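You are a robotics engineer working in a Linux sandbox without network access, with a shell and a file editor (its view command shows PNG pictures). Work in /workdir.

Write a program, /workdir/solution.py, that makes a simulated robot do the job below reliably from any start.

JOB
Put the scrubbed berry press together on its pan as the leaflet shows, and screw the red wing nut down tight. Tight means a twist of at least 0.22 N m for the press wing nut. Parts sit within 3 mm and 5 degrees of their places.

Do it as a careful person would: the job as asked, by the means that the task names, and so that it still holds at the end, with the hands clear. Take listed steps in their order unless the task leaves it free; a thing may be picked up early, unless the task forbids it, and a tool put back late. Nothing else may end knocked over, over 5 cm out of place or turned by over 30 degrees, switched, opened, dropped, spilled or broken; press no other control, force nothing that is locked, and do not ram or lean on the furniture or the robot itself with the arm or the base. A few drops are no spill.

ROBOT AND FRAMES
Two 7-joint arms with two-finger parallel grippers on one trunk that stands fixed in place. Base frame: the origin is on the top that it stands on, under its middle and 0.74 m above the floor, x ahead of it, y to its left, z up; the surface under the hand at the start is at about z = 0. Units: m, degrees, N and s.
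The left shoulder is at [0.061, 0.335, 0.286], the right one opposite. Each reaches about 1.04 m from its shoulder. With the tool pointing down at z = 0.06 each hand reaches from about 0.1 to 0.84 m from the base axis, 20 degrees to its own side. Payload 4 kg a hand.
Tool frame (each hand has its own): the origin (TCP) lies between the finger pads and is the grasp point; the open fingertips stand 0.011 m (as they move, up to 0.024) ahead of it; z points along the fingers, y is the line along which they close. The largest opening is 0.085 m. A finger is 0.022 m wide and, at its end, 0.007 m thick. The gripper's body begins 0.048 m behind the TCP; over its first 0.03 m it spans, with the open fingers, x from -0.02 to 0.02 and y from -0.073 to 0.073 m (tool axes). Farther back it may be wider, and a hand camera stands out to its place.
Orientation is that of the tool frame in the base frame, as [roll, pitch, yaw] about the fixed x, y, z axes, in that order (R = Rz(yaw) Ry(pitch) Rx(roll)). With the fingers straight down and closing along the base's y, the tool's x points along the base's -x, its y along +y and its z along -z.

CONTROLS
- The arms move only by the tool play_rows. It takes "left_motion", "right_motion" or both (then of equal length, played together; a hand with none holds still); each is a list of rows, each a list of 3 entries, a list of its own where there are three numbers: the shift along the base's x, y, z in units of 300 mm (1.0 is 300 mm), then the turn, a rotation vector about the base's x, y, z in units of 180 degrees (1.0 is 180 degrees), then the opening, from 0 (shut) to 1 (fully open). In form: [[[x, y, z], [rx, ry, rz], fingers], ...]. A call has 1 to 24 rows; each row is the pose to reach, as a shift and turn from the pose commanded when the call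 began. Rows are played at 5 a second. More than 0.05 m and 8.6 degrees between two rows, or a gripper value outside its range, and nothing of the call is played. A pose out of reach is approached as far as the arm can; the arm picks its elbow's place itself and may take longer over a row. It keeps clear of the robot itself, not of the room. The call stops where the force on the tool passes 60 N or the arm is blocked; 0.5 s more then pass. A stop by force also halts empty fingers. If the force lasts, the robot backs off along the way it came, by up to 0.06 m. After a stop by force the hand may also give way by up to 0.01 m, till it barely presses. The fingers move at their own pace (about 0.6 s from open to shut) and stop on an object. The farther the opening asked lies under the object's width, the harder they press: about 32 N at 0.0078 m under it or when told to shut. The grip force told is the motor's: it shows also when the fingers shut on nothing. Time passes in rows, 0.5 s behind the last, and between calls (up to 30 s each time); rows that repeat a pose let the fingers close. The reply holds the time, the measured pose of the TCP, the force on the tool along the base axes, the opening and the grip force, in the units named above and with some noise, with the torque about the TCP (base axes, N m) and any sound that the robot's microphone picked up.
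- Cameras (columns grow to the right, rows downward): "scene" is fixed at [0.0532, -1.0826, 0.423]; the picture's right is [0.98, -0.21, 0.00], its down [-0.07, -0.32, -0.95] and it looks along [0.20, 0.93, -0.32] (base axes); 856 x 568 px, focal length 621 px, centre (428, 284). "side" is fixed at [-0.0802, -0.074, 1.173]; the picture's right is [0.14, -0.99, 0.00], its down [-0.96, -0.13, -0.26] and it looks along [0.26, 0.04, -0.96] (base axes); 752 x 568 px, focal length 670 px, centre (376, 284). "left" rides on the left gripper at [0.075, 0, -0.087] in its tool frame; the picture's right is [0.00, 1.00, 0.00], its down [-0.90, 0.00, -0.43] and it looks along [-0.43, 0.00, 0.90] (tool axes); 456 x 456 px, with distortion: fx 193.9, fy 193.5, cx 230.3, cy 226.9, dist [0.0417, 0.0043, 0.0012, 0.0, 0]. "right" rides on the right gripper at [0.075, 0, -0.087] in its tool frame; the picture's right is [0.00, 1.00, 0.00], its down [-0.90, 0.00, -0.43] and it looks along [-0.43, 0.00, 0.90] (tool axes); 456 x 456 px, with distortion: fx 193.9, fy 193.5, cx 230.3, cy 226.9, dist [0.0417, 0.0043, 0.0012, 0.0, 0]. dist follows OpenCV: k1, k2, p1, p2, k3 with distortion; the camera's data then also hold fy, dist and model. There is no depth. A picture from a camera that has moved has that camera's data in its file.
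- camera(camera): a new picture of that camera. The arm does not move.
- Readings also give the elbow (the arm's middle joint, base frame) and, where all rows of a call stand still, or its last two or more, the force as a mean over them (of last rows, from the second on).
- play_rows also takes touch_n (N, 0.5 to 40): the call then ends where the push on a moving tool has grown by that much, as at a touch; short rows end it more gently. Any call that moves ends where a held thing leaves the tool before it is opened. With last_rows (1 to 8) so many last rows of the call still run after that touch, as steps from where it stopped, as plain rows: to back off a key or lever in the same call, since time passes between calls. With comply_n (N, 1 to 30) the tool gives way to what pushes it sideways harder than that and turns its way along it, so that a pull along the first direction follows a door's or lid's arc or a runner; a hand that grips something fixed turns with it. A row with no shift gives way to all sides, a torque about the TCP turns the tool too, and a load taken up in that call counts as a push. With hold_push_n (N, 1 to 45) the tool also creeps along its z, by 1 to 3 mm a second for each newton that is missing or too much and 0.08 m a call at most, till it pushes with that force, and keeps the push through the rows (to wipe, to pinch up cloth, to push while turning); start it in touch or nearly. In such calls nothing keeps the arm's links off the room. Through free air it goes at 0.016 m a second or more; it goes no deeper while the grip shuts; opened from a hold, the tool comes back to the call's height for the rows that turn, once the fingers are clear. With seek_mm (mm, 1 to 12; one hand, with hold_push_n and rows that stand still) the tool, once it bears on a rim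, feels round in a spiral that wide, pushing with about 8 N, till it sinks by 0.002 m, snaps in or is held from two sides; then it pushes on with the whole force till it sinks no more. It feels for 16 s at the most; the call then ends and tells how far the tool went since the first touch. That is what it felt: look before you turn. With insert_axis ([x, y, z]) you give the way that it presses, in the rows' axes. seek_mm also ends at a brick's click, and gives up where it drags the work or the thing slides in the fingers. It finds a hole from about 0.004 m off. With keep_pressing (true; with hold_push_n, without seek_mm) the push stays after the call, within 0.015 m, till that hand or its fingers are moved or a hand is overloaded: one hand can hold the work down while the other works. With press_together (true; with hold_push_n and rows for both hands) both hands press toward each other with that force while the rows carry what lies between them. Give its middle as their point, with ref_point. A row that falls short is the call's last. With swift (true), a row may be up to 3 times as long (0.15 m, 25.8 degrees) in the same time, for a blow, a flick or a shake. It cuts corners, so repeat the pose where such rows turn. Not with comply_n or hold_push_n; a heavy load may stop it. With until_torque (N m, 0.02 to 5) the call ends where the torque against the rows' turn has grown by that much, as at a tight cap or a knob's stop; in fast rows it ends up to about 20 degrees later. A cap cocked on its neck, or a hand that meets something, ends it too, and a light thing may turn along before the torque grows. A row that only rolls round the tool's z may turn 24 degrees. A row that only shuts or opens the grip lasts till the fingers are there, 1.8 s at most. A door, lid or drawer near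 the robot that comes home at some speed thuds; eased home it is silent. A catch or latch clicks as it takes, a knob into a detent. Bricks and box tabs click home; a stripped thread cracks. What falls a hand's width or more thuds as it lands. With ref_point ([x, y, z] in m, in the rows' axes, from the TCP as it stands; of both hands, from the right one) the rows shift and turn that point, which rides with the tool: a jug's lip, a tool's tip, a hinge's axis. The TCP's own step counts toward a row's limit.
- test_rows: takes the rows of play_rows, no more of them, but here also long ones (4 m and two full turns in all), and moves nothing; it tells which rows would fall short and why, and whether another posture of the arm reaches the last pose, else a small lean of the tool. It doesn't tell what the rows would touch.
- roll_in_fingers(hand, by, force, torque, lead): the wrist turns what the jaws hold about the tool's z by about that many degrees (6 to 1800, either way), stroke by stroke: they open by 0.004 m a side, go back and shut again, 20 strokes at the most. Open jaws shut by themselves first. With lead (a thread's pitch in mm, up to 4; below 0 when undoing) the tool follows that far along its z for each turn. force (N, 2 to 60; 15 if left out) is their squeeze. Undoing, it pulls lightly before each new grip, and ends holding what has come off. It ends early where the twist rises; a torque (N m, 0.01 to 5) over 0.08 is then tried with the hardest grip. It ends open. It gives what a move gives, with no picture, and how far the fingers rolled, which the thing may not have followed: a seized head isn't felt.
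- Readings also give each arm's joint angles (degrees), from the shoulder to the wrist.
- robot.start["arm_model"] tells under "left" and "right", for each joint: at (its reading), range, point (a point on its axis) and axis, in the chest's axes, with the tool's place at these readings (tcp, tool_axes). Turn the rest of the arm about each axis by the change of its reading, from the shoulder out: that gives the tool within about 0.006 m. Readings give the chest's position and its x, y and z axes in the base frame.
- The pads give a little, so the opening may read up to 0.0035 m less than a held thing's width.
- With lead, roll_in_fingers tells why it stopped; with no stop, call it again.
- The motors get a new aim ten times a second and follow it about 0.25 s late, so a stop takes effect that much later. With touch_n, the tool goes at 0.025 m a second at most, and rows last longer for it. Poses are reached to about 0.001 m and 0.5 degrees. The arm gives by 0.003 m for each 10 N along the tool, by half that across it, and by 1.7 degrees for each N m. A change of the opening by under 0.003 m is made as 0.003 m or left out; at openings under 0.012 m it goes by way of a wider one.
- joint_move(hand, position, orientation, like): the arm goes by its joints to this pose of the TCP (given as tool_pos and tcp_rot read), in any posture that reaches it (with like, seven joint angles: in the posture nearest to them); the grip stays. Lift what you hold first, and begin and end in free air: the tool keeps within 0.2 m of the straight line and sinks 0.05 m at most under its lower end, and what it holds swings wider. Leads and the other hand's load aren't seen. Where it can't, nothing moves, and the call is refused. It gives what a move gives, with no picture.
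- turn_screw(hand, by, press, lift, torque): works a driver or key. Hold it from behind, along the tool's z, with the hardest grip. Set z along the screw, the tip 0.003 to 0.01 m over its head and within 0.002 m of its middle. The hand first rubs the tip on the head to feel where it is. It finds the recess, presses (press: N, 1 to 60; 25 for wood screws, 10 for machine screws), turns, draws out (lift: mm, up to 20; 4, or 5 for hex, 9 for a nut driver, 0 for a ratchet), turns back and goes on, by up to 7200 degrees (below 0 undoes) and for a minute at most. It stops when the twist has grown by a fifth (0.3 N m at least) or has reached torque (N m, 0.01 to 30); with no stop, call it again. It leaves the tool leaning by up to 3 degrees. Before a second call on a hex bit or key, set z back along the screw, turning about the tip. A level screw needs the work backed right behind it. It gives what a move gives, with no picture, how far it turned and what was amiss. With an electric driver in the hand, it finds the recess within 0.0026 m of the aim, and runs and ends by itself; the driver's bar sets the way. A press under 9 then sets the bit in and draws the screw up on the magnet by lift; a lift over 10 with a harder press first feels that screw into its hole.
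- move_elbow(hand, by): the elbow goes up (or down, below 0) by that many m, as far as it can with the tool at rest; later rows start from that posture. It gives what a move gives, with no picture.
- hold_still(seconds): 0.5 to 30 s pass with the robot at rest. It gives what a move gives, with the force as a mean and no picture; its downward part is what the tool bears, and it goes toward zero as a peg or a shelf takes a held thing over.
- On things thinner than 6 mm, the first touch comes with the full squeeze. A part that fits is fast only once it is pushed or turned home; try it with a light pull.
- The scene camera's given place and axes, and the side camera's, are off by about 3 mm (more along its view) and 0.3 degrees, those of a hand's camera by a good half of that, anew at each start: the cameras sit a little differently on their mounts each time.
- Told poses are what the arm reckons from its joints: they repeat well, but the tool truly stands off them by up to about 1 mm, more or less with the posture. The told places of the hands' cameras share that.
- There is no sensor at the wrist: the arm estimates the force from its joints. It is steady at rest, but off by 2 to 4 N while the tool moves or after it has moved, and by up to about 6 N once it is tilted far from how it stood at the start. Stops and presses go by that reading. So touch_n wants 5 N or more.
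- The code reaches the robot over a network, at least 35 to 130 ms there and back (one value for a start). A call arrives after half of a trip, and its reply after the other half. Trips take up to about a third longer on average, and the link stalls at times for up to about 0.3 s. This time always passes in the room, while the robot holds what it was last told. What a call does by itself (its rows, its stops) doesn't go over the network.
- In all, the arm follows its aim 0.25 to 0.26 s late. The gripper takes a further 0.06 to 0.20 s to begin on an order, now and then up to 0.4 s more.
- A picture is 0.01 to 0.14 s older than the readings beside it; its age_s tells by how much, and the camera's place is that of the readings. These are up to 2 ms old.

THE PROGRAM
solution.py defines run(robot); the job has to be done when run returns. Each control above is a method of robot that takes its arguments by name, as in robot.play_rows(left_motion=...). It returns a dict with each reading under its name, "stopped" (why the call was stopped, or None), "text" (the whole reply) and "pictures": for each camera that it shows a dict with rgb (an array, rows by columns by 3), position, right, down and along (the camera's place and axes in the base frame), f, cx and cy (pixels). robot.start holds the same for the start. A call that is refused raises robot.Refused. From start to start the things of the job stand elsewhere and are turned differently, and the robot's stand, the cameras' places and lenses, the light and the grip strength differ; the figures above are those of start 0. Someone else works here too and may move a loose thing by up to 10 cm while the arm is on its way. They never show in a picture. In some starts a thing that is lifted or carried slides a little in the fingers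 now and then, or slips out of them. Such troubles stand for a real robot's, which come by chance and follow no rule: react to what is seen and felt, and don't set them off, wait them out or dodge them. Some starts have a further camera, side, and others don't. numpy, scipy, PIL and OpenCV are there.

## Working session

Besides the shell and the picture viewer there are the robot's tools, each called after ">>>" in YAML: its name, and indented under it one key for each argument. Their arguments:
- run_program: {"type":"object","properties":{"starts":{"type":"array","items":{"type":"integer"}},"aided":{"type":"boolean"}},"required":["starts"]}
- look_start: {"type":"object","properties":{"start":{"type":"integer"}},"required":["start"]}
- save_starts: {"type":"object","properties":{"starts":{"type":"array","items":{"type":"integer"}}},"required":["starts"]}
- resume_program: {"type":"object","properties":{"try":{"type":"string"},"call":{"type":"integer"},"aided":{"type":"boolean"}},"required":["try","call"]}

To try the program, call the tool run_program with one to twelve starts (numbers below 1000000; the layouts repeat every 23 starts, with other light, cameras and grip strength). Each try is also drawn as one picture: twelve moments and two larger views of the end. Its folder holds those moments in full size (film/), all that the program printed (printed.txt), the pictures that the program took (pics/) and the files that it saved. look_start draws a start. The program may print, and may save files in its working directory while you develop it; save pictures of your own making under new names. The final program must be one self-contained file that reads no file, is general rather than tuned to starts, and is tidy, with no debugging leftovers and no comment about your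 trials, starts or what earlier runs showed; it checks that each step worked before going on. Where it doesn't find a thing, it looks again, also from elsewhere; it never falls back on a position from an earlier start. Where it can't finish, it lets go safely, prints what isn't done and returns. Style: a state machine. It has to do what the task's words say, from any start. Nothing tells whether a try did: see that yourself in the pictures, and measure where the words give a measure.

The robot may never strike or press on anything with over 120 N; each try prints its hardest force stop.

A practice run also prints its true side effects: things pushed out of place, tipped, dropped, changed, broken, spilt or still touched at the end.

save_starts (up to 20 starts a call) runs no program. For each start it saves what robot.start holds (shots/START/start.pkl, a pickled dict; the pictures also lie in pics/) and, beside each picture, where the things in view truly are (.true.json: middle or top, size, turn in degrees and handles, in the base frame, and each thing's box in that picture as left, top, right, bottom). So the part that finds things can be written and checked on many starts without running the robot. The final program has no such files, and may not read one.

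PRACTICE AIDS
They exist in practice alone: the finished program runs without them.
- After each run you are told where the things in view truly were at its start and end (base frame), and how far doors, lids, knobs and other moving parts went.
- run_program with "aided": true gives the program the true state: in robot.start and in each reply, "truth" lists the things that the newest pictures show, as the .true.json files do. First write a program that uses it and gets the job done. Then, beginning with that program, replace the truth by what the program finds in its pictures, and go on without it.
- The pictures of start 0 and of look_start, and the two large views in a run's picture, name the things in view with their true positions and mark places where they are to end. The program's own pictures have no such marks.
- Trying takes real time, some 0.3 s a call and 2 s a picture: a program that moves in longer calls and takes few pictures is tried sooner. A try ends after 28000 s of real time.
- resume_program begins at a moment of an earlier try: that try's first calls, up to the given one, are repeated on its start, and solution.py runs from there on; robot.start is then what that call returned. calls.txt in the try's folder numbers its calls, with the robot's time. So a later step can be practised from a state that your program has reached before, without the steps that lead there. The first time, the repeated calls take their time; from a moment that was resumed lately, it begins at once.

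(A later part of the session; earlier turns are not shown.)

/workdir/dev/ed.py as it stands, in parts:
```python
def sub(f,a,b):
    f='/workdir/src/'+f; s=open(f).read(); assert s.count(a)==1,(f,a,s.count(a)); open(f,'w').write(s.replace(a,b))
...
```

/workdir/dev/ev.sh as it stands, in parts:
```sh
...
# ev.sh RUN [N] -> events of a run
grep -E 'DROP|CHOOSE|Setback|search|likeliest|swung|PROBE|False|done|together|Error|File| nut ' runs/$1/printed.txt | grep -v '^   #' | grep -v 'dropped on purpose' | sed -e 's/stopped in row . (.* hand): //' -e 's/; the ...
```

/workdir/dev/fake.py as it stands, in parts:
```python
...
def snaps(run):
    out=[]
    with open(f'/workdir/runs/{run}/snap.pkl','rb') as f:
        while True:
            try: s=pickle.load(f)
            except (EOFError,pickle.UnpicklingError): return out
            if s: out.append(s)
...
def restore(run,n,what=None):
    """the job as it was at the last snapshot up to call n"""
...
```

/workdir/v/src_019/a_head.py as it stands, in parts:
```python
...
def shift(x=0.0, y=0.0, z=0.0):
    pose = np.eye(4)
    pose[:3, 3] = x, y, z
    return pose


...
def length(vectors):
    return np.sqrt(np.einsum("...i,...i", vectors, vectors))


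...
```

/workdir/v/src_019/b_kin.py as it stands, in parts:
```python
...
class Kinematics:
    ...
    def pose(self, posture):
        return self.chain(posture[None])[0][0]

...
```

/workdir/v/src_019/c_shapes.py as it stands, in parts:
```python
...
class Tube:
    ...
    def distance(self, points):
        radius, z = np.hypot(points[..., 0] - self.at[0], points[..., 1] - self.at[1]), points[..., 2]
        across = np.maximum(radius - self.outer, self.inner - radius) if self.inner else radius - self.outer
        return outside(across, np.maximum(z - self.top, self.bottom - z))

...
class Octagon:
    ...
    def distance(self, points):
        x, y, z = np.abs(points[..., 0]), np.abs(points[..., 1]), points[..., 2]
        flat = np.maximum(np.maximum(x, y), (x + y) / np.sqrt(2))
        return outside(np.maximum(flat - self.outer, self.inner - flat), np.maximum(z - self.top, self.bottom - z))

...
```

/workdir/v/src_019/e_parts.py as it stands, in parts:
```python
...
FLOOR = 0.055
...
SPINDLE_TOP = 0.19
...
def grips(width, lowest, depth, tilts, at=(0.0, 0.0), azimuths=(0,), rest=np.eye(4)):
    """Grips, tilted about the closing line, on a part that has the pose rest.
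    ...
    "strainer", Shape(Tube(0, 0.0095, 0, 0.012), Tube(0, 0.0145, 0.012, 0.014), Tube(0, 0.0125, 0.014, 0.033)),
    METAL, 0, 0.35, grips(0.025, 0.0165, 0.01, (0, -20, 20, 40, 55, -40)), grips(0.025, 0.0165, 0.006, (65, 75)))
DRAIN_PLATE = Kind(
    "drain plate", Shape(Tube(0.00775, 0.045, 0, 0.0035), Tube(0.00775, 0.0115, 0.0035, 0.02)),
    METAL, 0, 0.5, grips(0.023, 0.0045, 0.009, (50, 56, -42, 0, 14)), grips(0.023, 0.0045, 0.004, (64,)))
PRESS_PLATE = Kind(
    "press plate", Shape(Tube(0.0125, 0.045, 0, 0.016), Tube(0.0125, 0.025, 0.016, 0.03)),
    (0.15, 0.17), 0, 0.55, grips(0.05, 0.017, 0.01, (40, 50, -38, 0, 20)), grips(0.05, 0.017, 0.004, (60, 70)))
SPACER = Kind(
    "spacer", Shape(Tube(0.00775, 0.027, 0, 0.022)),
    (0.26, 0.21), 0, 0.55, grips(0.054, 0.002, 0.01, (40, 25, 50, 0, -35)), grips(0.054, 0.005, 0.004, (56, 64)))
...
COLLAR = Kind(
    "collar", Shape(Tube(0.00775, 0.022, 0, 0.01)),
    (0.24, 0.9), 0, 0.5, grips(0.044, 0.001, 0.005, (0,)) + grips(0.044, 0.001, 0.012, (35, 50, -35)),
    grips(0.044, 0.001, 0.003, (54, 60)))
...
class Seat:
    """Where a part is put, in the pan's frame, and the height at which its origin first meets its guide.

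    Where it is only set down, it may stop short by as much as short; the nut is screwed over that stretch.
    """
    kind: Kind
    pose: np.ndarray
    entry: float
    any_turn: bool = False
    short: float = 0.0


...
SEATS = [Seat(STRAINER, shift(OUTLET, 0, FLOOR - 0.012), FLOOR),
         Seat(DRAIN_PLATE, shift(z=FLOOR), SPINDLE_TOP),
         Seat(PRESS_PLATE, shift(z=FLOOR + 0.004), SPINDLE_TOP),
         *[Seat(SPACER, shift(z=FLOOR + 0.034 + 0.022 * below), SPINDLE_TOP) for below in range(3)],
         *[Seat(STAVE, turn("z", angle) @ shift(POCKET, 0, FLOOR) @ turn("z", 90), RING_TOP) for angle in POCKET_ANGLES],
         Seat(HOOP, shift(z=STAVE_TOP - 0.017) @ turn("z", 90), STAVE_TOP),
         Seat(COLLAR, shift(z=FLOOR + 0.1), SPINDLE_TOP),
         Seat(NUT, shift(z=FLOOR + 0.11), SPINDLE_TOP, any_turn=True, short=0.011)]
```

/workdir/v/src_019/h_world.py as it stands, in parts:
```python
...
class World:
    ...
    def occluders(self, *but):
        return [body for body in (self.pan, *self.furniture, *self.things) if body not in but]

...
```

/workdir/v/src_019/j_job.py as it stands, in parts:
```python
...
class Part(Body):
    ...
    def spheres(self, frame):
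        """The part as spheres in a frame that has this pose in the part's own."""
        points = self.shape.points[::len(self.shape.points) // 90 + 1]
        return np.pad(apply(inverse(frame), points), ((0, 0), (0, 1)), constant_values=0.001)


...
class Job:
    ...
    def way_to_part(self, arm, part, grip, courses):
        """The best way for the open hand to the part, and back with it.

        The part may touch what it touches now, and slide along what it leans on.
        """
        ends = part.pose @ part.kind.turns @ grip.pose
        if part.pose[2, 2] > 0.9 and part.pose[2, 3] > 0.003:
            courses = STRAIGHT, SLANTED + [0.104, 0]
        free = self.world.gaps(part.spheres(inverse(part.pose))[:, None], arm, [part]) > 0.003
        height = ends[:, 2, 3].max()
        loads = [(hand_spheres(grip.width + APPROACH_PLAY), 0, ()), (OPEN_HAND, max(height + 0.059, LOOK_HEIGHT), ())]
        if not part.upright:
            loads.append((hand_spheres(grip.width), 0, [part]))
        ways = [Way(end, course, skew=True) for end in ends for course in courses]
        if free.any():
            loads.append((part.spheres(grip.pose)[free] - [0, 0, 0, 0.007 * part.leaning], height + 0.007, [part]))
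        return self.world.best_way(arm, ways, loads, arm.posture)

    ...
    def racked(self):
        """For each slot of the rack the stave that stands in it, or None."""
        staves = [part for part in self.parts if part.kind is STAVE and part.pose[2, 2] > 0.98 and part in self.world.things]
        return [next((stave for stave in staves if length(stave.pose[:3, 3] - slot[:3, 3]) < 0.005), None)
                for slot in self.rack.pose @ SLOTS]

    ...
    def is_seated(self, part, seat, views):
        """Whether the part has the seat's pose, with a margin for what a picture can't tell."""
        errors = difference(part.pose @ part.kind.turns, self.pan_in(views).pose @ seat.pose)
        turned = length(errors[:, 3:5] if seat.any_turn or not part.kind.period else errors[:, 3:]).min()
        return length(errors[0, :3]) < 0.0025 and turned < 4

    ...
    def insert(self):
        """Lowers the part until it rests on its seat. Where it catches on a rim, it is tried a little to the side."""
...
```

View /workdir/v/o.png

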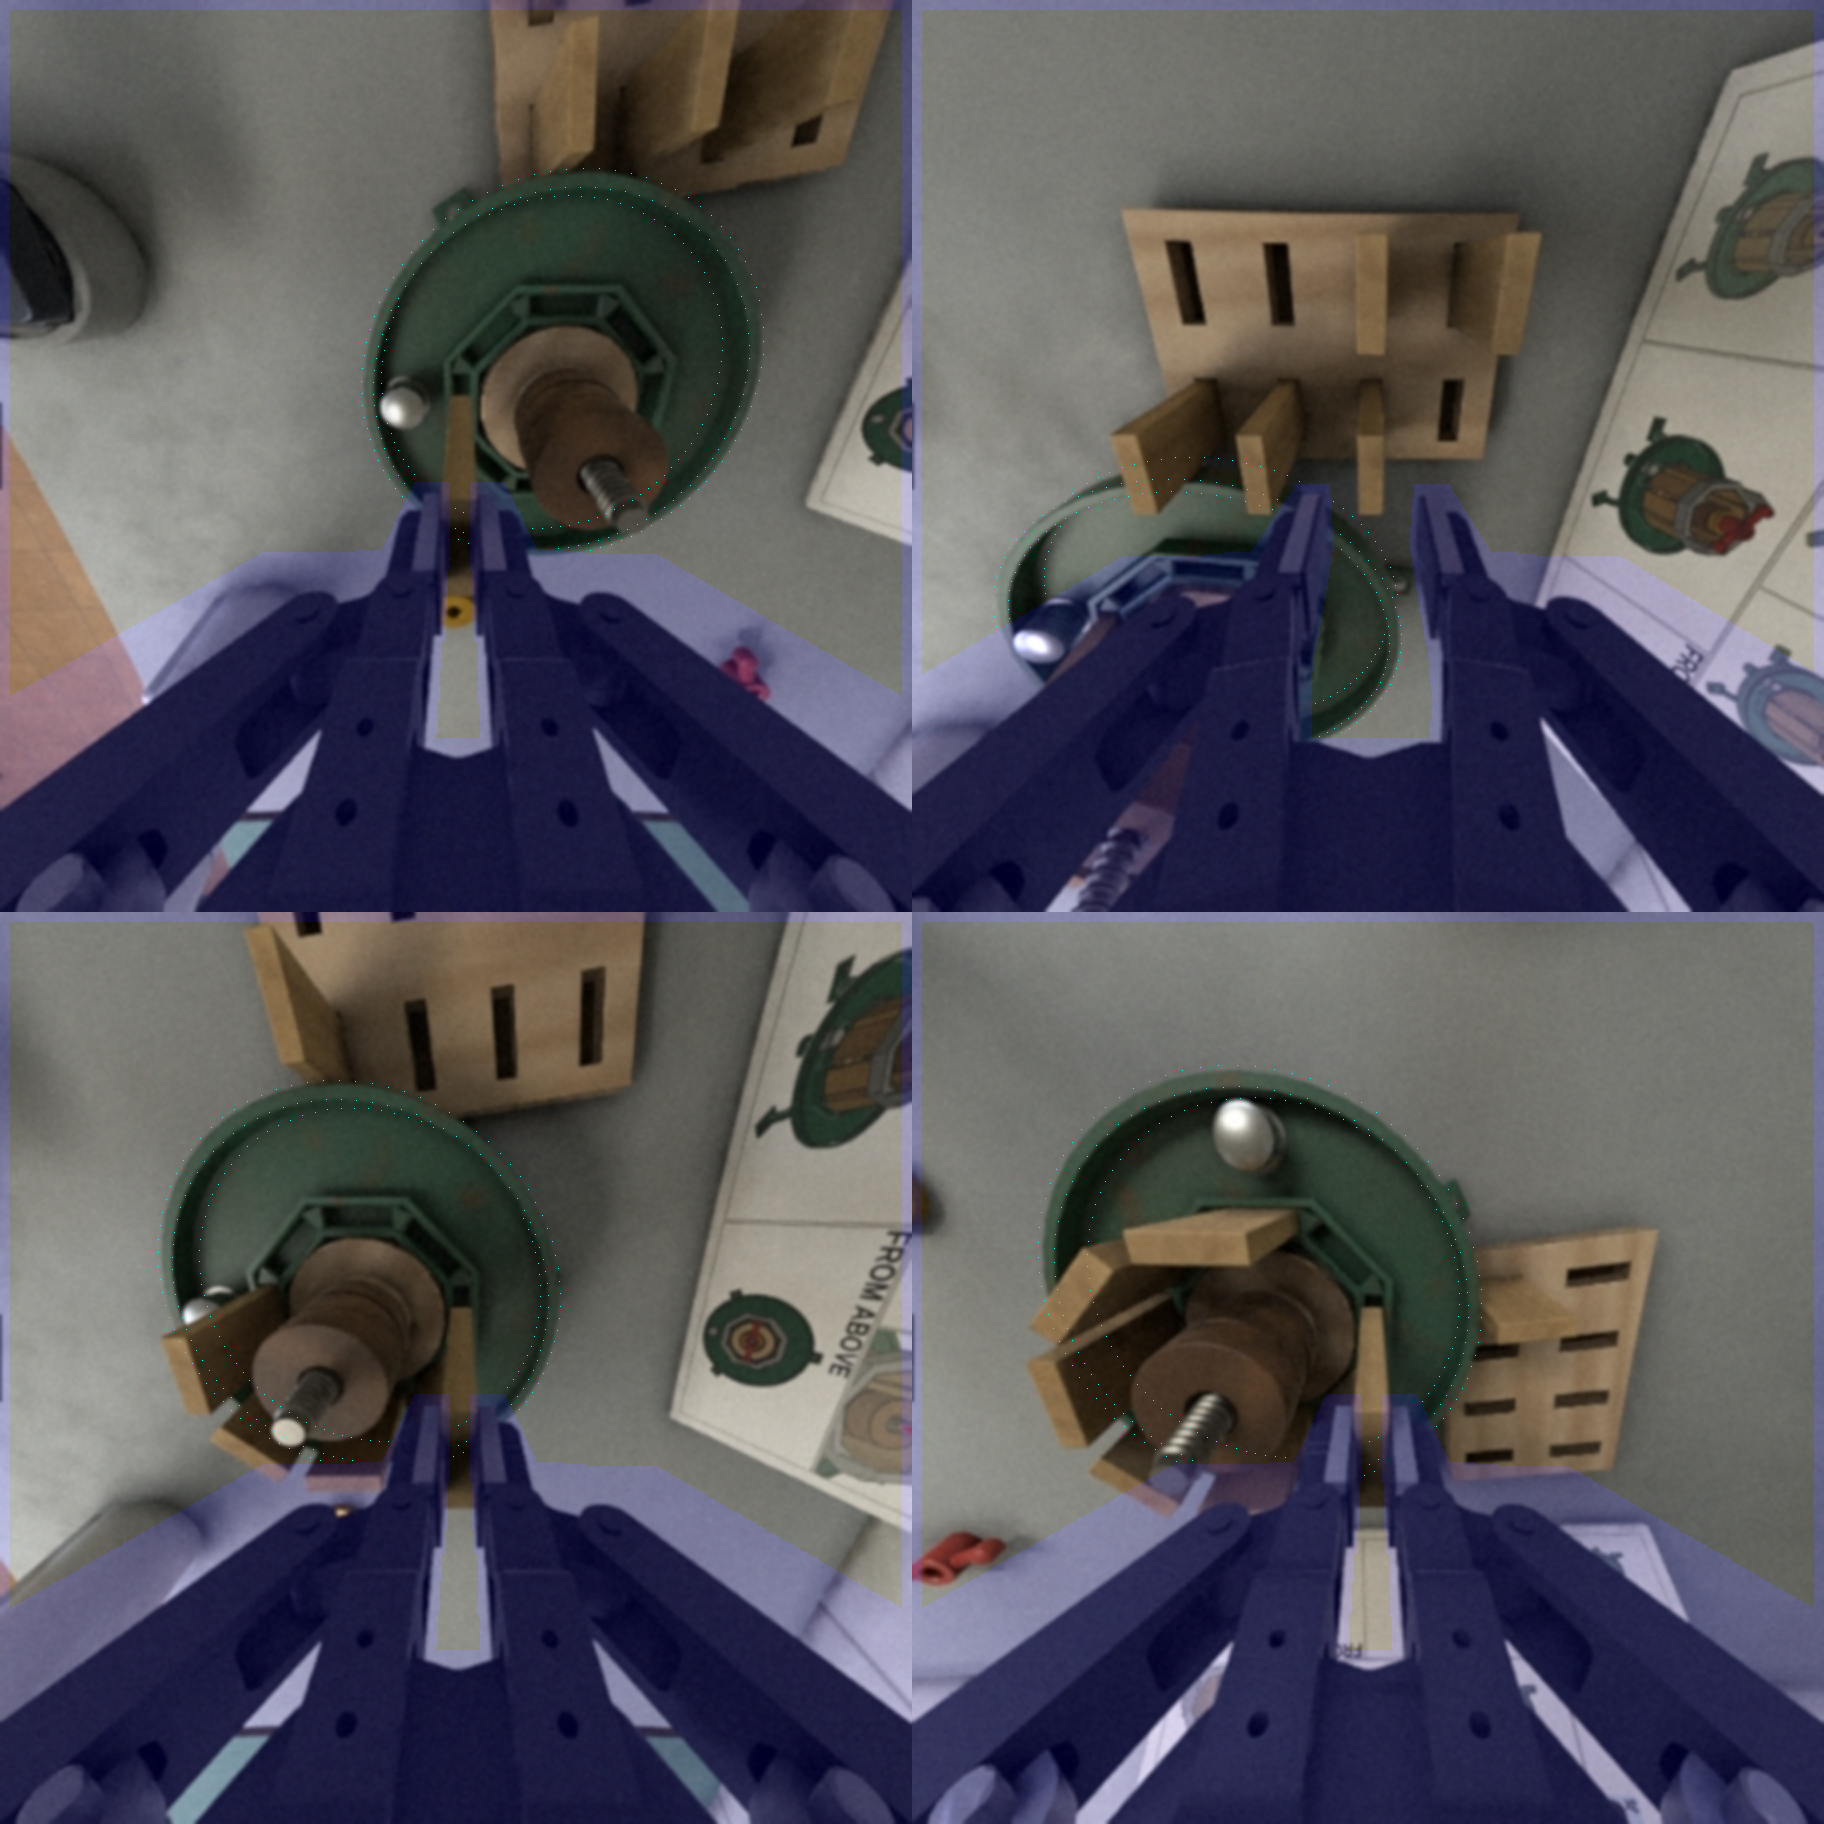

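```bash
cd /workdir; sed -n '/^@123 CHOOSE/,/^@176 CHOOSE/p' runs/019_start30/printed.txt | sed -e 's/; the commanded.*//' -e 's/ q \[.*\] / /' | cut -c1-215 | tail -42
```

```text
   #147 294.0s(424) play_ r 24 {'touch_n': 7.0} [0.3096, -0.0705, 0.105] [179.9, -39.9, -45.2] F [-0.4, -1.5, 0.1] T [0.09, 0.03, 0.16] w 0.0483 32.5   
   #148 295.2s(426) play_ r 2 {'touch_n': 7.0} [0.3096, -0.0703, 0.1031] [180.0, -39.9, -45.1] F [-0.7, 0.3, 0.2] T [-0.09, 0.0, 0.05] w 0.0483 32.8 stopped in row 2 (right hand): the force on the tool changed by as
   #149 296.5s(428) play_ r 5 {'touch_n': 7.0} [0.3094, -0.0703, 0.1031] [179.9, -40.0, -45.2] F [-0.8, 0.0, 0.3] T [-0.07, -0.01, 0.04] w 0.0483 33.2 stopped in row 4 (right hand): the force on the tool changed by 
   #150 camera {'camera': 'right'} 
@150 inhand 0.0 err [1.1, 0.7, 3.9] tilt 0
      pan [0.3, 0.1, -0.1]
@150 PROBE 0.1031
   #151 299.0s(432) play_ r 9  [0.3096, -0.0702, 0.235] [179.9, -39.9, -45.1] F [-2.2, -0.8, -0.7] T [-0.05, -0.12, 0.02] w 0.0483 32.6   
   #152 300.4s(433) play_ r 4  [0.3113, -0.0721, 0.2353] [-179.8, -40.3, -45.3] F [-2.0, 1.1, 1.3] T [-0.12, -0.07, 0.06] w 0.0483 32.8   
   #153 302.6s(436) play_ r 8 {'touch_n': 7.0} [0.3116, -0.0722, 0.2229] [-179.8, -40.3, -45.3] F [-0.7, 1.8, 0.3] T [-0.18, -0.04, -0.11] w 0.0483 32.6   
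   #154 307.9s(442) play_ r 24 {'touch_n': 7.0} [0.3121, -0.0723, 0.1185] [-179.8, -40.3, -45.3] F [-0.4, -1.4, -2.2] T [-0.11, -0.14, 0.04] w 0.0483 33.0 stopped in row 23 (right hand): the force on the tool change
   #155 310.4s(446) play_ r 12 {'touch_n': 7.0} [0.3115, -0.072, 0.104] [-179.8, -40.3, -45.3] F [-4.9, 0.4, 0.2] T [-0.08, -0.4, 0.13] w 0.0483 32.4 stopped in row 10 (right hand): the force on the tool changed by 
   #156 311.8s(448) play_ r 5 {'touch_n': 7.0} [0.3112, -0.0711, 0.1027] [-179.9, -40.6, -45.3] F [-3.9, -0.1, 0.7] T [-0.01, -0.37, 0.14] w 0.0483 32.5 stopped in row 4 (right hand): the force on the tool changed b
   #157 camera {'camera': 'right'} 
@157 inhand 0.0 err [0.4, -0.1, 3.6] tilt 0
      pan [0.1, 0.5, -0.1]
@157 PROBE 0.1027
   #158 314.3s(452) play_ r 9  [0.3117, -0.0726, 0.2352] [-179.6, -39.9, -45.5] F [-1.6, -0.2, 0.6] T [-0.05, -0.09, 0.05] w 0.0483 33.1   
   #159 315.7s(453) play_ r 4  [0.309, -0.0682, 0.2347] [179.8, -40.2, -45.1] F [-1.6, 0.1, 2.0] T [0.07, -0.08, 0.07] w 0.0483 32.7   
   #160 317.1s(455) play_ r 4  [0.3086, -0.0692, 0.2348] [179.8, -40.2, -45.1] F [-1.1, -1.3, -1.2] T [-0.01, -0.21, 0.08] w 0.0483 32.3   
   #161 319.3s(457) play_ r 8 {'touch_n': 7.0} [0.3093, -0.0698, 0.2244] [-179.7, -40.0, -45.4] F [-1.6, 1.0, -0.1] T [-0.18, -0.16, 0.0] w 0.0483 32.8   
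   #162 324.5s(462) play_ r 24 {'touch_n': 7.0} [0.3083, -0.0693, 0.1185] [-179.7, -40.0, -45.4] F [-1.1, -0.9, 1.0] T [0.21, -0.07, -0.05] w 0.0483 32.7 stopped in row 23 (right hand): the force on the tool changed
   #163 325.8s(464) play_ r 12 {'touch_n': 7.0} [0.3082, -0.0689, 0.1185] [-179.7, -39.9, -45.4] F [-1.3, 0.4, 1.5] T [0.05, -0.05, -0.09] w 0.0483 32.3 stopped in row 3 (right hand): the force on the tool changed b
   #164 camera {'camera': 'right'} 
@164 inhand 0.5 err [0.6, 0.4, 2.8] tilt 1
      pan [0.4, 0.4, -0.4]
@164 PROBE 0.1185
   #165 328.1s(468) play_ r 8  [0.3082, -0.0698, 0.2356] [-179.7, -39.9, -45.5] F [-0.8, -0.1, -1.1] T [-0.11, -0.12, -0.05] w 0.0483 32.4   
   #166 329.5s(470) play_ r 4  [0.3115, -0.0687, 0.2355] [179.7, -40.2, -44.6] F [-2.7, 1.2, 0.2] T [-0.22, -0.15, 0.07] w 0.0483 33.1   
   #167 330.9s(471) play_ r 4  [0.3113, -0.0696, 0.2354] [-179.7, -40.0, -45.4] F [-2.0, 1.1, -0.6] T [-0.25, -0.12, 0.0] w 0.0483 32.6   
   #168 333.1s(473) play_ r 8 {'touch_n': 7.0} [0.3106, -0.0696, 0.2243] [-179.7, -40.0, -45.4] F [-3.3, 1.6, -0.8] T [-0.48, -0.3, 0.0] w 0.0483 32.8   
   #169 338.4s(480) play_ r 24 {'touch_n': 7.0} [0.3116, -0.0697, 0.1056] [-179.7, -40.0, -45.4] F [-2.5, 0.2, -0.3] T [-0.16, -0.21, 0.06] w 0.0483 32.1   
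   #170 339.6s(482) play_ r 2 {'touch_n': 7.0} [0.3117, -0.0696, 0.1025] [-179.7, -40.0, -45.4] F [-2.2, 0.8, -0.1] T [-0.3, -0.25, 0.03] w 0.0483 32.3 stopped in row 2 (right hand): the force on the tool changed by
   #171 340.9s(484) play_ r 4 {'touch_n': 7.0} [0.3116, -0.0696, 0.1025] [-179.7, -40.0, -45.4] F [-2.4, 0.1, 0.0] T [-0.23, -0.27, 0.07] w 0.0483 32.4 stopped in row 3 (right hand): the force on the tool changed by
@171 release press plate off [0.4, -0.2, 3.0]
   #172 342.2s(486) play_ r 3  [0.3117, -0.0696, 0.1025] [-179.7, -40.0, -45.4] F [-2.0, 0.1, -0.3] T [-0.22, -0.25, 0.07] w 0.0589 0.0   
   #173 343.8s(487) play_ r 4  [0.3114, -0.0697, 0.1424] [-179.7, -40.0, -45.4] F [-4.2, 0.0, 0.7] T [-0.01, -0.34, 0.24] w 0.0589 0.0   
   #174 344.8s(488) play_ r 2  [0.3109, -0.0701, 0.1724] [-179.7, -40.0, -45.5] F [-0.3, -0.3, -1.0] T [-0.2, -0.06, -0.06] w 0.0808 0.1   
   #175 camera {'camera': 'right'} 
@175 sight press plate True [0.92, 158.0] [0.1, 0.2] err [0.2, -0.1, -0.2] tilt 0
   #176 346.4s(489) play_ r 4  [0.3106, -0.0695, 0.3098] [-179.9, -39.8, -45.2] F [-0.2, 1.9, 0.2] T [-0.4, 0.14, -0.25] w 0.0808 0.0   
@176 CHOOSE spacer 3 right grip 0 course 0.0 tilt 0 to tilt 0 cost 0.7 [463.9, -361.2] cpu 50
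```

```bash
cd /workdir; sed -n '/^@38 CHOOSE/,/^@80 CHOOSE/p' runs/019_start25/printed.txt | sed -e 's/; the commanded.*//' -e 's/ F \[.* q \[/ q [/' | cut -c1-215 | head -60; grep -B6 -A1 "not seen in its place" runs/019_start31/printed.txt runs/019_start36/printed.txt | grep -v '   #' | cut -c1-200
```

```text
runs/019_start31/printed.txt-@495 sight hoop True [0.72, 374.0] [1.9, -1.4] err [0.2, 0.3, 0.2] tilt 0
runs/019_start31/printed.txt:Setback in check: the hoop is not seen in its place
--
runs/019_start36/printed.txt-@418 sight stave True [0.55, 86.0] [2.2, 2.4] err [1.7, -0.1, -0.3] tilt 0
runs/019_start36/printed.txt:Setback in check: the stave is not seen in its place
```

```bash
cd /workdir; sed -n '/CHOOSE strainer/,/^@80 CHOOSE/p' runs/019_start25/printed.txt | sed -e 's/; the commanded.*//' -e 's/ F \[.* q \[/ q [/' | cut -c1-215 | head -50
```

```text
@39 CHOOSE strainer 0 right grip 1 course 0.006 tilt 0 to tilt 0 cost 1.3 [127.3, 282.2] cpu 32
   #40 122.5s(266) joint r 0 {'like': [56, 11, 0, 87, -6, 83, -101]} [0.2491, 0.0085, 0.3454] [177.6, 5.9, -46.5] q [54, 11, -1, 87, -6, 83, -101]   
   #41 124.6s(267) joint r 0 {'like': [66, 37, 3, 57, -22, 85, -92]} [0.2097, 0.2348, 0.3097] [179.9, 20.2, -30.0] q [65, 37, 2, 57, -21, 85, -92]   
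   #42 126.4s(268) play_ r 6  [0.1766, 0.2536, 0.1347] [179.9, 19.9, -29.9] q [68, 45, 0, 75, -23, 59, -87]   
   #43 camera {'camera': 'right'} 
@43 sight strainer False [0.35, 55.0] [0.0, 0.0] err [-0.7, 1.2, -1.5] tilt 0
Setback in approach: the strainer is not where it was
   #44 130.4s(272) play_ r 12  [0.2095, 0.2348, 0.3095] [180.0, 19.9, -30.0] q [65, 37, 1, 57, -21, 85, -92]   
   #45 138.4s(277) joint r 0 {'like': [70, 44, 0, 51, -8, 78, 51]} [0.2387, 0.2878, 0.2488] [-179.9, -10.0, 120.0] q [69, 45, -3, 51, -5, 78, 50]   
   #46 camera {'camera': 'right'} 
   #47 141.0s(279) joint r 0 {'like': [34, 7, -2, 53, -3, 66, 50]} [0.5166, 0.0176, 0.6733] [135.6, -33.2, 100.0] q [36, 7, 0, 53, -3, 66, 50]   
   #48 143.7s(281) joint r 0 {'like': [0, -30, 0, 55, 0, 55, 50]} [0.2866, -0.3287, 0.9885] [77.1, -39.2, 98.2] q [1, -30, 0, 55, 1, 55, 49]   
   #49 146.2s(282) joint l 0 {'like': [-40, -30, -9, 75, -4, 61, -99]} [0.3536, 0.4427, 0.784] [106.2, 7.2, 121.5] q [-39, -30, -9, 75, -4, 61, -99]   
   #50 148.7s(284) joint l 0 {'like': [-79, -30, -18, 94, -7, 68, -113]} [0.2714, 0.5648, 0.5672] [134.8, 14.0, 166.2] q [-78, -30, -18, 94, -6, 68, -114]   
   #51 151.3s(285) joint l 0 {'like': [-118, -30, -28, 113, -9, 74, -128]} [0.1205, 0.5545, 0.3768] [161.8, 8.6, -141.6] q [-117, -30, -27, 113, -9, 74, -128]   
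   #52 joint_move REFUSED it found no way there; nothing moved
   #53 154.8s(288) play_ l 12  [0.0687, 0.4232, 0.2505] [-179.8, -9.9, -90.1] q [-127, -22, -24, 133, -7, 77, -162]   
Setback in search: the arm took another posture
   #54 156.3s(289) play_ l 4  [0.0688, 0.4231, 0.31] [-179.9, -9.8, -90.2] q [-131, -26, -23, 123, -6, 91, -158]   
   #55 159.3s(291) joint l 0 {'like': [-84, -25, -26, 93, -1, 73, -153]} [0.2654, 0.5746, 0.529] [152.0, 27.3, -157.6] q [-84, -25, -26, 92, -2, 73, -153]   
   #56 162.2s(293) joint l 0 {'like': [-37, -24, -29, 62, 3, 55, -148]} [0.4265, 0.2838, 0.8727] [96.9, 43.3, 108.5] q [-36, -24, -29, 62, 4, 55, -148]   
   #57 164.8s(295) joint l 0 {'like': [0, -30, 0, 55, 0, 55, -115]} [0.2875, 0.3285, 0.989] [78.9, 24.3, 85.2] q [0, -30, 0, 55, -1, 55, -114]   
   #58 167.0s(296) joint r 0 {'like': [25, 1, 0, 41, -2, 71, 58]} [0.5091, -0.1048, 0.8212] [116.6, -31.0, 102.9] q [24, 1, -2, 41, -2, 70, 58]   
   #59 169.9s(298) joint r 0 {'like': [49, 32, 0, 27, -6, 86, 66]} [0.4734, 0.1949, 0.5535] [149.0, -18.3, 122.0] q [48, 32, -3, 27, -4, 86, 66]   
   #60 172.3s(300) joint r 0 {'like': [73, 63, 0, 13, -10, 101, 75]} [0.2131, 0.3458, 0.249] [180.0, -10.1, 149.7] q [72, 62, -3, 14, -8, 101, 74]   
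   #61 camera {'camera': 'right'} 
   #62 175.4s(302) joint r 0 {'like': [48, 32, -2, 28, -5, 86, 74]} [0.4716, 0.1964, 0.5524] [147.2, -13.9, 129.3] q [49, 32, 0, 27, -6, 86, 75]   
   #63 177.6s(304) joint r 0 {'like': [24, 1, -1, 41, -3, 70, 74]} [0.5086, -0.1042, 0.8218] [113.4, -15.9, 110.7] q [27, 1, 2, 42, -2, 70, 74]   
   #64 180.5s(306) joint r 0 {'like': [0, -30, 0, 55, 0, 55, 74]} [0.2877, -0.3287, 0.9893] [79.8, -15.5, 92.8] q [1, -30, 0, 55, 2, 55, 74]   
   #65 183.1s(307) joint l 0 {'like': [27, -31, -18, 94, -7, 69, -128]} [0.2262, 0.0725, 0.5674] [138.3, 23.9, 72.4] q [28, -31, -17, 94, -5, 68, -129]   
   #66 joint_move REFUSED it found no way there; nothing moved
   #67 188.5s(311) play_ l 14  [0.0047, 0.2649, 0.2512] [179.9, -10.0, 60.2] q [0, -60, -29, 133, -16, 100, -80]   
Setback in search: the arm took another posture
   #68 189.9s(312) play_ l 4  [0.0042, 0.2652, 0.3092] [179.8, -9.9, 60.2] q [1, -57, -25, 124, -12, 108, -80]   
   #69 193.7s(314) joint l 0 {'like': [15, -30, 14, 128, -20, 86, -139]} [0.1392, 0.2222, 0.3318] [-156.6, 13.4, 139.7] q [14, -30, 13, 127, -20, 87, -138]   
   #70 196.0s(316) joint l 0 {'like': [-18, -17, 0, 132, 3, 75, -163]} [0.1607, 0.3801, 0.2509] [-179.8, -9.9, -180.0] q [-20, -17, -1, 132, 3, 75, -162]   
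   #71 camera {'camera': 'left'} 
   #72 199.0s(319) joint l 0 {'like': [-8, -34, -47, 130, -20, 85, -148]} [0.0608, 0.2053, 0.2507] [179.9, -10.0, 120.1] q [-9, -36, -47, 130, -20, 86, -146]   
   #73 camera {'camera': 'left'} 
   #74 201.7s(321) joint l 0 {'like': [-5, -33, -23, 92, -10, 70, -131]} [0.3045, 0.1407, 0.5727] [138.7, 25.3, 99.1] q [-4, -32, -23, 92, -9, 70, -131]   
   #75 204.2s(323) joint l 0 {'like': [0, -30, 0, 55, 0, 55, -115]} [0.2874, 0.3294, 0.9897] [79.3, 24.3, 85.5] q [2, -30, 0, 54, 2, 56, -116]   
   #76 207.2s(325) joint r 0 {'like': [34, -1, 0, 68, -4, 63, 80]} [0.4788, -0.0178, 0.6342] [130.5, -11.8, 119.6] q [31, -1, -3, 67, -5, 63, 80]   
   #77 210.2s(327) joint r 0 {'like': [67, 28, 0, 81, -11, 70, 86]} [0.2053, 0.1556, 0.2493] [-179.9, -9.9, 150.0] q [66, 29, -3, 80, -9, 70, 85]   
   #78 camera {'camera': 'right'} 
   #79 212.8s(329) joint r 0 {'like': [68, 40, 0, 59, -8, 74, 54]} [0.2532, 0.2566, 0.2497] [179.8, -9.8, 120.0] q [67, 40, -1, 59, -7, 74, 53]   
   #80 camera {'camera': 'right'} 
@80 found strainer [[0.128, 0.282]]
@80 likeliest [(0.52, 104, 0)]
@80 search strainer [127.6, 281.7, 16.5] tilt 0 err [-0.4, 0.7, -1.5] tilt 0
@80 CHOOSE strainer 0 right grip 3 course 0.006 tilt 0 to tilt 0 cost 1.3 [127.6, 281.7] cpu 35
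```

```bash
cd /workdir; for k in strainer "drain plate" "press plate" spacer hoop collar "wing nut" stave; do echo -n "$k: "; grep -h "sight $k" runs/01[689]_*/printed.txt | sed -e 's/.* \(True\|False\) \[\([-0-9.]*\),.*/\2/' | sort -n | awk '{a[NR]=$1} END{printf "n=%d low:",NR; for(i=1;i<=14;i++) printf " %s",a[i]; print " med",a[int(NR/2)]}'; done
```

```text
strainer: n=127 low: -0.0 0.35 0.39 0.43 0.44 0.46 0.46 0.47 0.48 0.48 0.48 0.48 0.48 0.49 med 0.58
drain plate: n=155 low: -0.05 0.59 0.6 0.65 0.65 0.65 0.65 0.65 0.66 0.66 0.67 0.67 0.68 0.69 med 0.8
press plate: n=134 low: -0.1 -0.01 0.79 0.82 0.83 0.84 0.85 0.86 0.86 0.86 0.86 0.86 0.86 0.86 med 0.9
spacer: n=389 low: -0.03 0.01 0.02 0.02 0.02 0.05 0.66 0.67 0.76 0.77 0.77 0.77 0.77 0.78 med 0.88
hoop: n=126 low: 0.04 0.31 0.33 0.49 0.59 0.6 0.6 0.62 0.63 0.64 0.66 0.67 0.69 0.7 med 0.79
collar: n=114 low: 0.79 0.8 0.81 0.82 0.83 0.83 0.84 0.84 0.85 0.85 0.85 0.85 0.86 0.86 med 0.89
wing nut: n=100 low: 0.63 0.64 0.64 0.64 0.64 0.64 0.64 0.64 0.64 0.64 0.65 0.65 0.65 0.66 med 0.68
stave: n=1089 low: -0.05 0.09 0.15 0.15 0.23 0.3 0.33 0.34 0.35 0.37 0.37 0.38 0.39 0.44 med 0.76
```

```bash
cd /workdir; sed -n '/CHOOSE hoop/,/CHOOSE collar/p' runs/019_start31/printed.txt | sed -e 's/; the commanded.*//' -e 's/ q \[[^]]*\]//' -e 's/stopped in row.*/STOP/' | grep -v 'joint \|camera' | cut -c1-190 | tail -62
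```

```text
@468 CHOOSE hoop 14 left grip 0 course 0.0 tilt 0 to tilt 0 cost 0.9 [433.5, 348.5] cpu 87
   #473 863.8s(1288) play_ l 6  [0.4601, 0.405, 0.1355] [179.9, 0.1, 154.0] F [0.0, -2.5, -0.3] T [0.3, -0.15, 0.1] w 0.0851 0.0   
@474 sight hoop True [0.79, 380.0] [0.6, 0.2] err [0.1, 0.7, 0.0] tilt 0
   #475 866.8s(1291) play_ l 10 {'touch_n': 7.0} [0.4622, 0.4045, 0.0927] [179.9, 0.1, 153.4] F [0.8, -0.4, 1.6] T [-0.05, -0.02, 0.15] w 0.0236 0.0   
@476 sight hoop True [0.8, 391.0] [0.1, 0.1] err [0.2, 0.8, 0.0] tilt 0
   #477 869.8s(1294) play_ l 11 {'touch_n': 7.0} [0.4617, 0.4043, 0.0485] [179.9, 0.1, 153.4] F [0.7, 0.1, 1.0] T [-0.19, 0.11, 0.15] w 0.0236 0.0   
@478 sight hoop True [0.78, 362.0] [-0.1, -0.0] err [0.1, 0.7, 0.0] tilt 0
   #479 871.2s(1296) play_ l 2  [0.4624, 0.406, 0.0474] [-179.9, -0.3, 153.4] F [0.4, -0.9, 0.5] T [0.01, 0.01, 0.13] w 0.0239 0.1   
   #480 872.7s(1298) play_ l 3  [0.4623, 0.4061, 0.0483] [-179.9, -0.3, 153.3] F [0.4, -1.0, 0.3] T [0.16, 0.02, 0.1] w 0.0036 41.0   
   #481 874.3s(1300) play_ l 5  [0.4625, 0.4061, 0.0879] [179.9, -0.3, 153.4] F [0.6, -2.2, -1.2] T [0.42, -0.08, -0.08] w 0.0036 41.8   
   #482 876.2s(1302) play_ l 6  [0.4623, 0.4054, 0.3099] [-179.8, -0.2, 153.4] F [-0.3, -0.9, -0.8] T [0.24, -0.16, -0.03] w 0.0036 41.1   
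   #485 883.2s(1313) play_ l 3  [0.3139, -0.0881, 0.2381] [179.9, -0.4, 0.0] F [0.0, -1.6, -0.1] T [0.15, -0.07, 0.1] w 0.0036 41.3   
@486 inhand 0.5 err [-0.5, 0.1, -0.8] tilt 0
      pan [0.4, 0.3, 0.1]
   #487 884.9s(1316) play_ l 5  [0.3155, -0.0881, 0.2173] [179.9, -0.4, 0.0] F [0.7, -2.5, 0.8] T [0.27, -0.03, 0.13] w 0.0036 40.8   
@488 inhand 0.0 err [-0.9, 0.1, -0.6] tilt 0
      pan [0.6, -0.1, 0.2]
   #489 886.4s(1318) play_ l 4  [0.3158, -0.0887, 0.2069] [-179.8, 0.1, -0.5] F [1.1, -1.6, 1.3] T [0.13, 0.12, 0.18] w 0.0036 41.1   
   #490 888.9s(1322) play_ l 10 {'touch_n': 7.0} [0.3158, -0.0889, 0.1933] [-179.8, 0.1, -0.5] F [0.2, -1.1, 2.9] T [0.1, -0.05, 0.16] w 0.0036 40.6   
   #491 890.3s(1324) play_ l 4 {'touch_n': 7.0} [0.3163, -0.0896, 0.1812] [-179.8, -0.2, -0.6] F [0.7, -0.9, 7.4] T [0.1, -0.04, 0.15] w 0.0036 41.7   
@491 release hoop off [0.8, -1.3, -0.8]
   #492 892.1s(1327) play_ l 3  [0.3161, -0.0896, 0.1811] [-179.8, -0.2, -0.6] F [0.1, -0.6, 2.5] T [0.07, 0.08, 0.14] w 0.0121 0.1   
   #493 893.6s(1328) play_ l 5  [0.3158, -0.0887, 0.2177] [-179.9, -0.2, -0.6] F [0.7, -2.0, 0.4] T [0.25, 0.13, -0.12] w 0.0121 0.0   
   #494 894.6s(1329) play_ l 2  [0.3157, -0.0888, 0.2479] [-179.8, -0.2, -0.3] F [1.1, -0.9, 0.8] T [0.08, -0.02, -0.11] w 0.034 0.0   
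@495 sight hoop True [0.72, 374.0] [1.9, -1.4] err [0.2, 0.3, 0.2] tilt 0
   #496 895.9s(1331) play_ l 2  [0.3151, -0.0884, 0.3103] [-179.9, -0.2, -0.2] F [1.1, -0.3, 0.9] T [-0.04, 0.0, 0.02] w 0.034 0.0   
Setback in check: the hoop is not seen in its place
   #497 896.7s(1332) play_ l 1  [0.3151, -0.0884, 0.3098] [-179.8, -0.2, -0.2] F [1.0, -0.3, 0.9] T [-0.01, 0.01, 0.04] w 0.034 0.1   
   #499 900.8s(1335) play_ l 3  [0.3452, 0.0034, 0.2492] [179.9, -9.9, 30.2] F [1.0, -1.3, 3.1] T [0.09, 0.01, 0.15] w 0.0851 0.2   
@506 found hoop []
@506 likeliest [(0.8, 1358, 0)]
@506 search hoop [317.1, -27.0, 155.2] tilt 0 err [0.1, 0.0, 0.2] tilt 0
@506 CHOOSE hoop 14 left grip 1 course 0.0 tilt 0 to tilt 0 cost 0.9 [317.1, -27.0] cpu 97
   #509 929.5s(1370) play_ l 3  [0.3167, -0.0905, 0.241] [180.0, 0.0, 179.5] F [-0.1, -0.4, 1.8] T [-0.01, -0.14, 0.09] w 0.0851 0.1   
@510 sight hoop True [0.76, 375.0] [0.1, 0.4] err [0.2, 0.5, 0.2] tilt 0
   #511 931.1s(1372) play_ l 4 {'touch_n': 7.0} [0.3176, -0.0896, 0.2259] [179.9, 0.0, 179.5] F [0.1, -0.8, 2.2] T [-0.01, -0.14, 0.18] w 0.0239 0.0   
@512 sight hoop True [0.79, 342.0] [0.2, 0.1] err [0.4, 0.6, 0.2] tilt 0
   #513 934.4s(1375) play_ l 12 {'touch_n': 7.0} [0.3171, -0.0891, 0.1814] [180.0, 0.0, 179.5] F [1.8, -1.0, 1.0] T [0.18, 0.17, 0.08] w 0.0239 0.0   
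@514 sight hoop True [0.79, 324.0] [0.1, 0.0] err [0.5, 0.6, 0.2] tilt 0
   #515 936.4s(1379) play_ l 3  [0.3171, -0.0892, 0.1809] [180.0, 0.1, 179.5] F [1.6, -1.1, 1.9] T [0.23, 0.17, 0.04] w 0.0036 41.2   
   #516 938.0s(1381) play_ l 5  [0.317, -0.0896, 0.2219] [-180.0, 0.0, 179.1] F [1.0, -2.1, 0.5] T [0.12, 0.01, -0.1] w 0.0036 41.0   
   #517 939.1s(1383) play_ l 3  [0.3164, -0.0895, 0.3099] [179.9, 0.0, 179.1] F [0.1, -2.2, -0.7] T [0.07, -0.03, 0.09] w 0.0036 41.3   
   #519 941.1s(1386) play_ l 3  [0.3147, -0.0884, 0.2374] [-179.9, 0.0, -180.0] F [0.4, -2.0, 0.3] T [0.08, -0.03, 0.12] w 0.0036 41.2   
@520 inhand 0.0 err [0.1, 0.6, 0.6] tilt 0
      pan [0.1, 0.6, 0.0]
   #521 942.8s(1389) play_ l 5  [0.3157, -0.0878, 0.2157] [-179.9, 0.0, -180.0] F [1.8, -1.1, -1.0] T [0.0, 0.13, 0.2] w 0.0036 41.3   
@522 inhand 0.0 err [0.1, 0.2, -0.1] tilt 0
      pan [0.2, 0.4, -0.1]
   #523 944.3s(1391) play_ l 4  [0.3156, -0.0881, 0.2056] [179.7, 0.5, 179.5] F [2.0, -2.0, -0.7] T [0.17, 0.15, 0.22] w 0.0036 41.7   
   #524 945.6s(1393) play_ l 4  [0.3156, -0.0873, 0.2062] [179.9, 0.0, -180.0] F [0.8, -2.3, -0.9] T [0.2, 0.0, 0.1] w 0.0036 41.1   
   #525 947.0s(1395) play_ l 4  [0.3156, -0.0878, 0.2053] [-179.9, 0.0, 180.0] F [-0.6, -2.6, -0.9] T [0.28, -0.13, 0.05] w 0.0036 41.3   
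   #526 949.5s(1399) play_ l 10 {'touch_n': 7.0} [0.3158, -0.0881, 0.1914] [-179.9, 0.0, 180.0] F [0.6, -3.6, -1.1] T [0.36, 0.0, 0.04] w 0.0036 41.5   
   #527 951.1s(1401) play_ l 3 {'touch_n': 7.0} [0.3169, -0.0888, 0.1809] [180.0, 0.1, 180.0] F [1.2, -2.4, 0.5] T [0.27, 0.04, 0.05] w 0.0036 41.7 STOP
   #528 952.6s(1404) play_ l 3 {'touch_n': 7.0} [0.3158, -0.0888, 0.1809] [180.0, 0.1, 180.0] F [0.2, -2.4, 0.8] T [0.21, -0.15, -0.04] w 0.0036 41.0 STOP
@528 release hoop off [0.3, -1.0, 0.3]
   #529 954.1s(1405) play_ l 3  [0.3157, -0.0879, 0.1808] [180.0, 0.1, 180.0] F [0.3, -2.2, 0.8] T [0.22, -0.11, -0.04] w 0.0121 0.0   
   #530 955.7s(1407) play_ l 5  [0.3157, -0.0879, 0.2211] [180.0, 0.1, 180.0] F [0.3, -0.6, 1.4] T [0.04, -0.07, -0.2] w 0.0121 0.1   
   #531 956.6s(1407) play_ l 2  [0.3159, -0.088, 0.2514] [-179.9, 0.1, 180.0] F [0.2, -0.3, -0.9] T [0.01, -0.02, -0.17] w 0.034 0.0   
@532 sight hoop True [0.76, 371.0] [0.1, -0.6] err [0.0, 0.6, -0.1] tilt 0
   #533 958.0s(1409) play_ l 2  [0.315, -0.0869, 0.3101] [-179.9, 0.2, 179.5] F [1.5, -2.0, 1.2] T [0.29, 0.15, 0.11] w 0.034 0.1   
@533 CHOOSE collar 15 left grip 1 course 0.0 tilt 0 to tilt 0 cost 0.6 [408.3, -285.7] cpu 100
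```

```bash
cd /workdir; cat dev/ed.py; python3 - <<'E'
import sys; sys.path.insert(0,'dev')
from ed import *
sub('src/j_job.py','''        The part may touch what it touches now, and slide along what it leans on.
''','''        The part may touch what it touches now, and a stave may slide along what it stands at or leans on.
''')
sub('src/j_job.py','''            loads.append((part.spheres(grip.pose)[free] - [0, 0, 0, 0.007 * part.leaning], height + 0.007, [part]))
''','''            slack = 0.007 if part.leaning or part in self.racked() else 0.001 * min(self.setbacks, 5)
            loads.append((part.spheres(grip.pose)[free] - [0, 0, 0, slack], height + 0.007, [part]))
''')
sub('src/e_parts.py','METAL, 0, 0.35, grips(0.025','METAL, 0, 0.3, grips(0.025')
sub('src/e_parts.py','''         Seat(DRAIN_PLATE, shift(z=FLOOR), SPINDLE_TOP),
         Seat(PRESS_PLATE, shift(z=FLOOR + 0.004), SPINDLE_TOP),
         *[Seat(SPACER, shift(z=FLOOR + 0.034 + 0.022 * below), SPINDLE_TOP) for below in range(3)],
''','''         Seat(DRAIN_PLATE, shift(z=FLOOR), SPINDLE_TOP, short=0.003),
         Seat(PRESS_PLATE, shift(z=FLOOR + 0.004), SPINDLE_TOP, short=0.003),
         *[Seat(SPACER, shift(z=FLOOR + 0.034 + 0.022 * below), SPINDLE_TOP, short=0.003) for below in range(3)],
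''')
sub('src/e_parts.py','''Seat(COLLAR, shift(z=FLOOR + 0.1), SPINDLE_TOP),''','''Seat(COLLAR, shift(z=FLOOR + 0.1), SPINDLE_TOP, short=0.003),''')
sub('src/e_parts.py','''    Where it is only set down, it may stop short by as much as short; the nut is screwed over that stretch.
''','''    A part that sinks the rest of the way by itself may be let go as much as short above; the nut is screwed that far.
''')
sub('src/j_job.py','length(errors[0, :3]) < 0.0025 and','length(errors[0, :3]) < 0.0022 and')
E
cat > dev/t31.py <<'E'
# moved things: destination and clearance
from fake import *
for run in sorted(glob.glob('/workdir/runs/01[3-9]_*')+glob.glob('/workdir/runs/02*')):
    if not os.path.exists(run+'/snap.pkl'): continue
    txt=open(run+'/printed.txt').read(); name=run.split('/')[-1]
    import re
    for m in re.finditer(r'@(\d+) sight (.*) False.*\nSetback in approach: .* is not where it was',txt):
        n=int(m.group(1)); S=snaps(name); a=[s for s in S if s['n']<=n][-1]; b=[s for s in S if s['n']>n and s['what']=='choose']
        if not b or m.group(2)=='stave': continue
        j=restore(name,b[0]['n'],'choose'); p=j.task.part; old=a['parts'][a['task']['part']][1]
        d={ (o.kind.name if hasattr(o,'kind') else 'pan' if o is j.world.pan else 'rack' if o is j.rack else 'furn'):round(1e3*float(o.distance(p.points).min())) for o in sorted(j.world.occluders(p),key=lambda o:-o.distance(p.points).min())[-2:]}
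        print(name,p.kind.name,old[:2,3].round(3),'->',p.pose[:2,3].round(3),'by',round(1e3*length(old[:2,3]-p.pose[:2,3])),'pan r',round(1e3*length(p.pose[:2,3]-j.world.pan.pose[:2,3])),d)
E
cd dev; python3 t31.py
```

```text
def sub(f,a,b):
    f='/workdir/src/'+f; s=open(f).read(); assert s.count(a)==1,(f,a,s.count(a)); open(f,'w').write(s.replace(a,b))
def between(f,a,b,new):
    f='/workdir/src/'+f; s=open(f).read(); i=s.index(a); j=s.index(b,i) if b else len(s); open(f,'w').write(s[:i]+new+s[j:])
018_start11 spacer [ 0.315 -0.399] -> [ 0.319 -0.45 ] by 51 pan r 329 {'collar': 152, 'spacer': 65}
018_start18 drain plate [0.124 0.043] -> [ 0.146 -0.037] by 83 pan r 168 {'strainer': 47, 'pan': 23}
018_start3 press plate [ 0.275 -0.279] -> [ 0.228 -0.308] by 55 pan r 249 {'furn': 77, 'pan': 63}
019_start19 spacer [ 0.627 -0.144] -> [ 0.568 -0.083] by 84 pan r 362 {'wing nut': 166, 'collar': 139}
019_start21 hoop [0.425 0.46 ] -> [0.384 0.48 ] by 45 pan r 460 {'furn': 139, 'rack': 58}
019_start24 spacer [ 0.497 -0.352] -> [ 0.522 -0.445] by 96 pan r 381 {'wing nut': 125, 'collar': 63}
019_start25 strainer [0.127 0.282] -> [0.128 0.282] by 1 pan r 215 {'pan': 88, 'furn': 22}
019_start31 spacer [ 0.469 -0.11 ] -> [ 0.429 -0.187] by 87 pan r 198 {'collar': 52, 'wing nut': 26}Traceback (most recent call last):
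  File "<stdin>", line 3, in <module>
  File "/workdir/dev/ed.py", line 2, in sub
    f='/workdir/src/'+f; s=open(f).read(); assert s.count(a)==1,(f,a,s.count(a)); open(f,'w').write(s.replace(a,b))
                           ~~~~^^^
FileNotFoundError: [Errno 2] No such file or directory: '/workdir/src/src/j_job.py'
```

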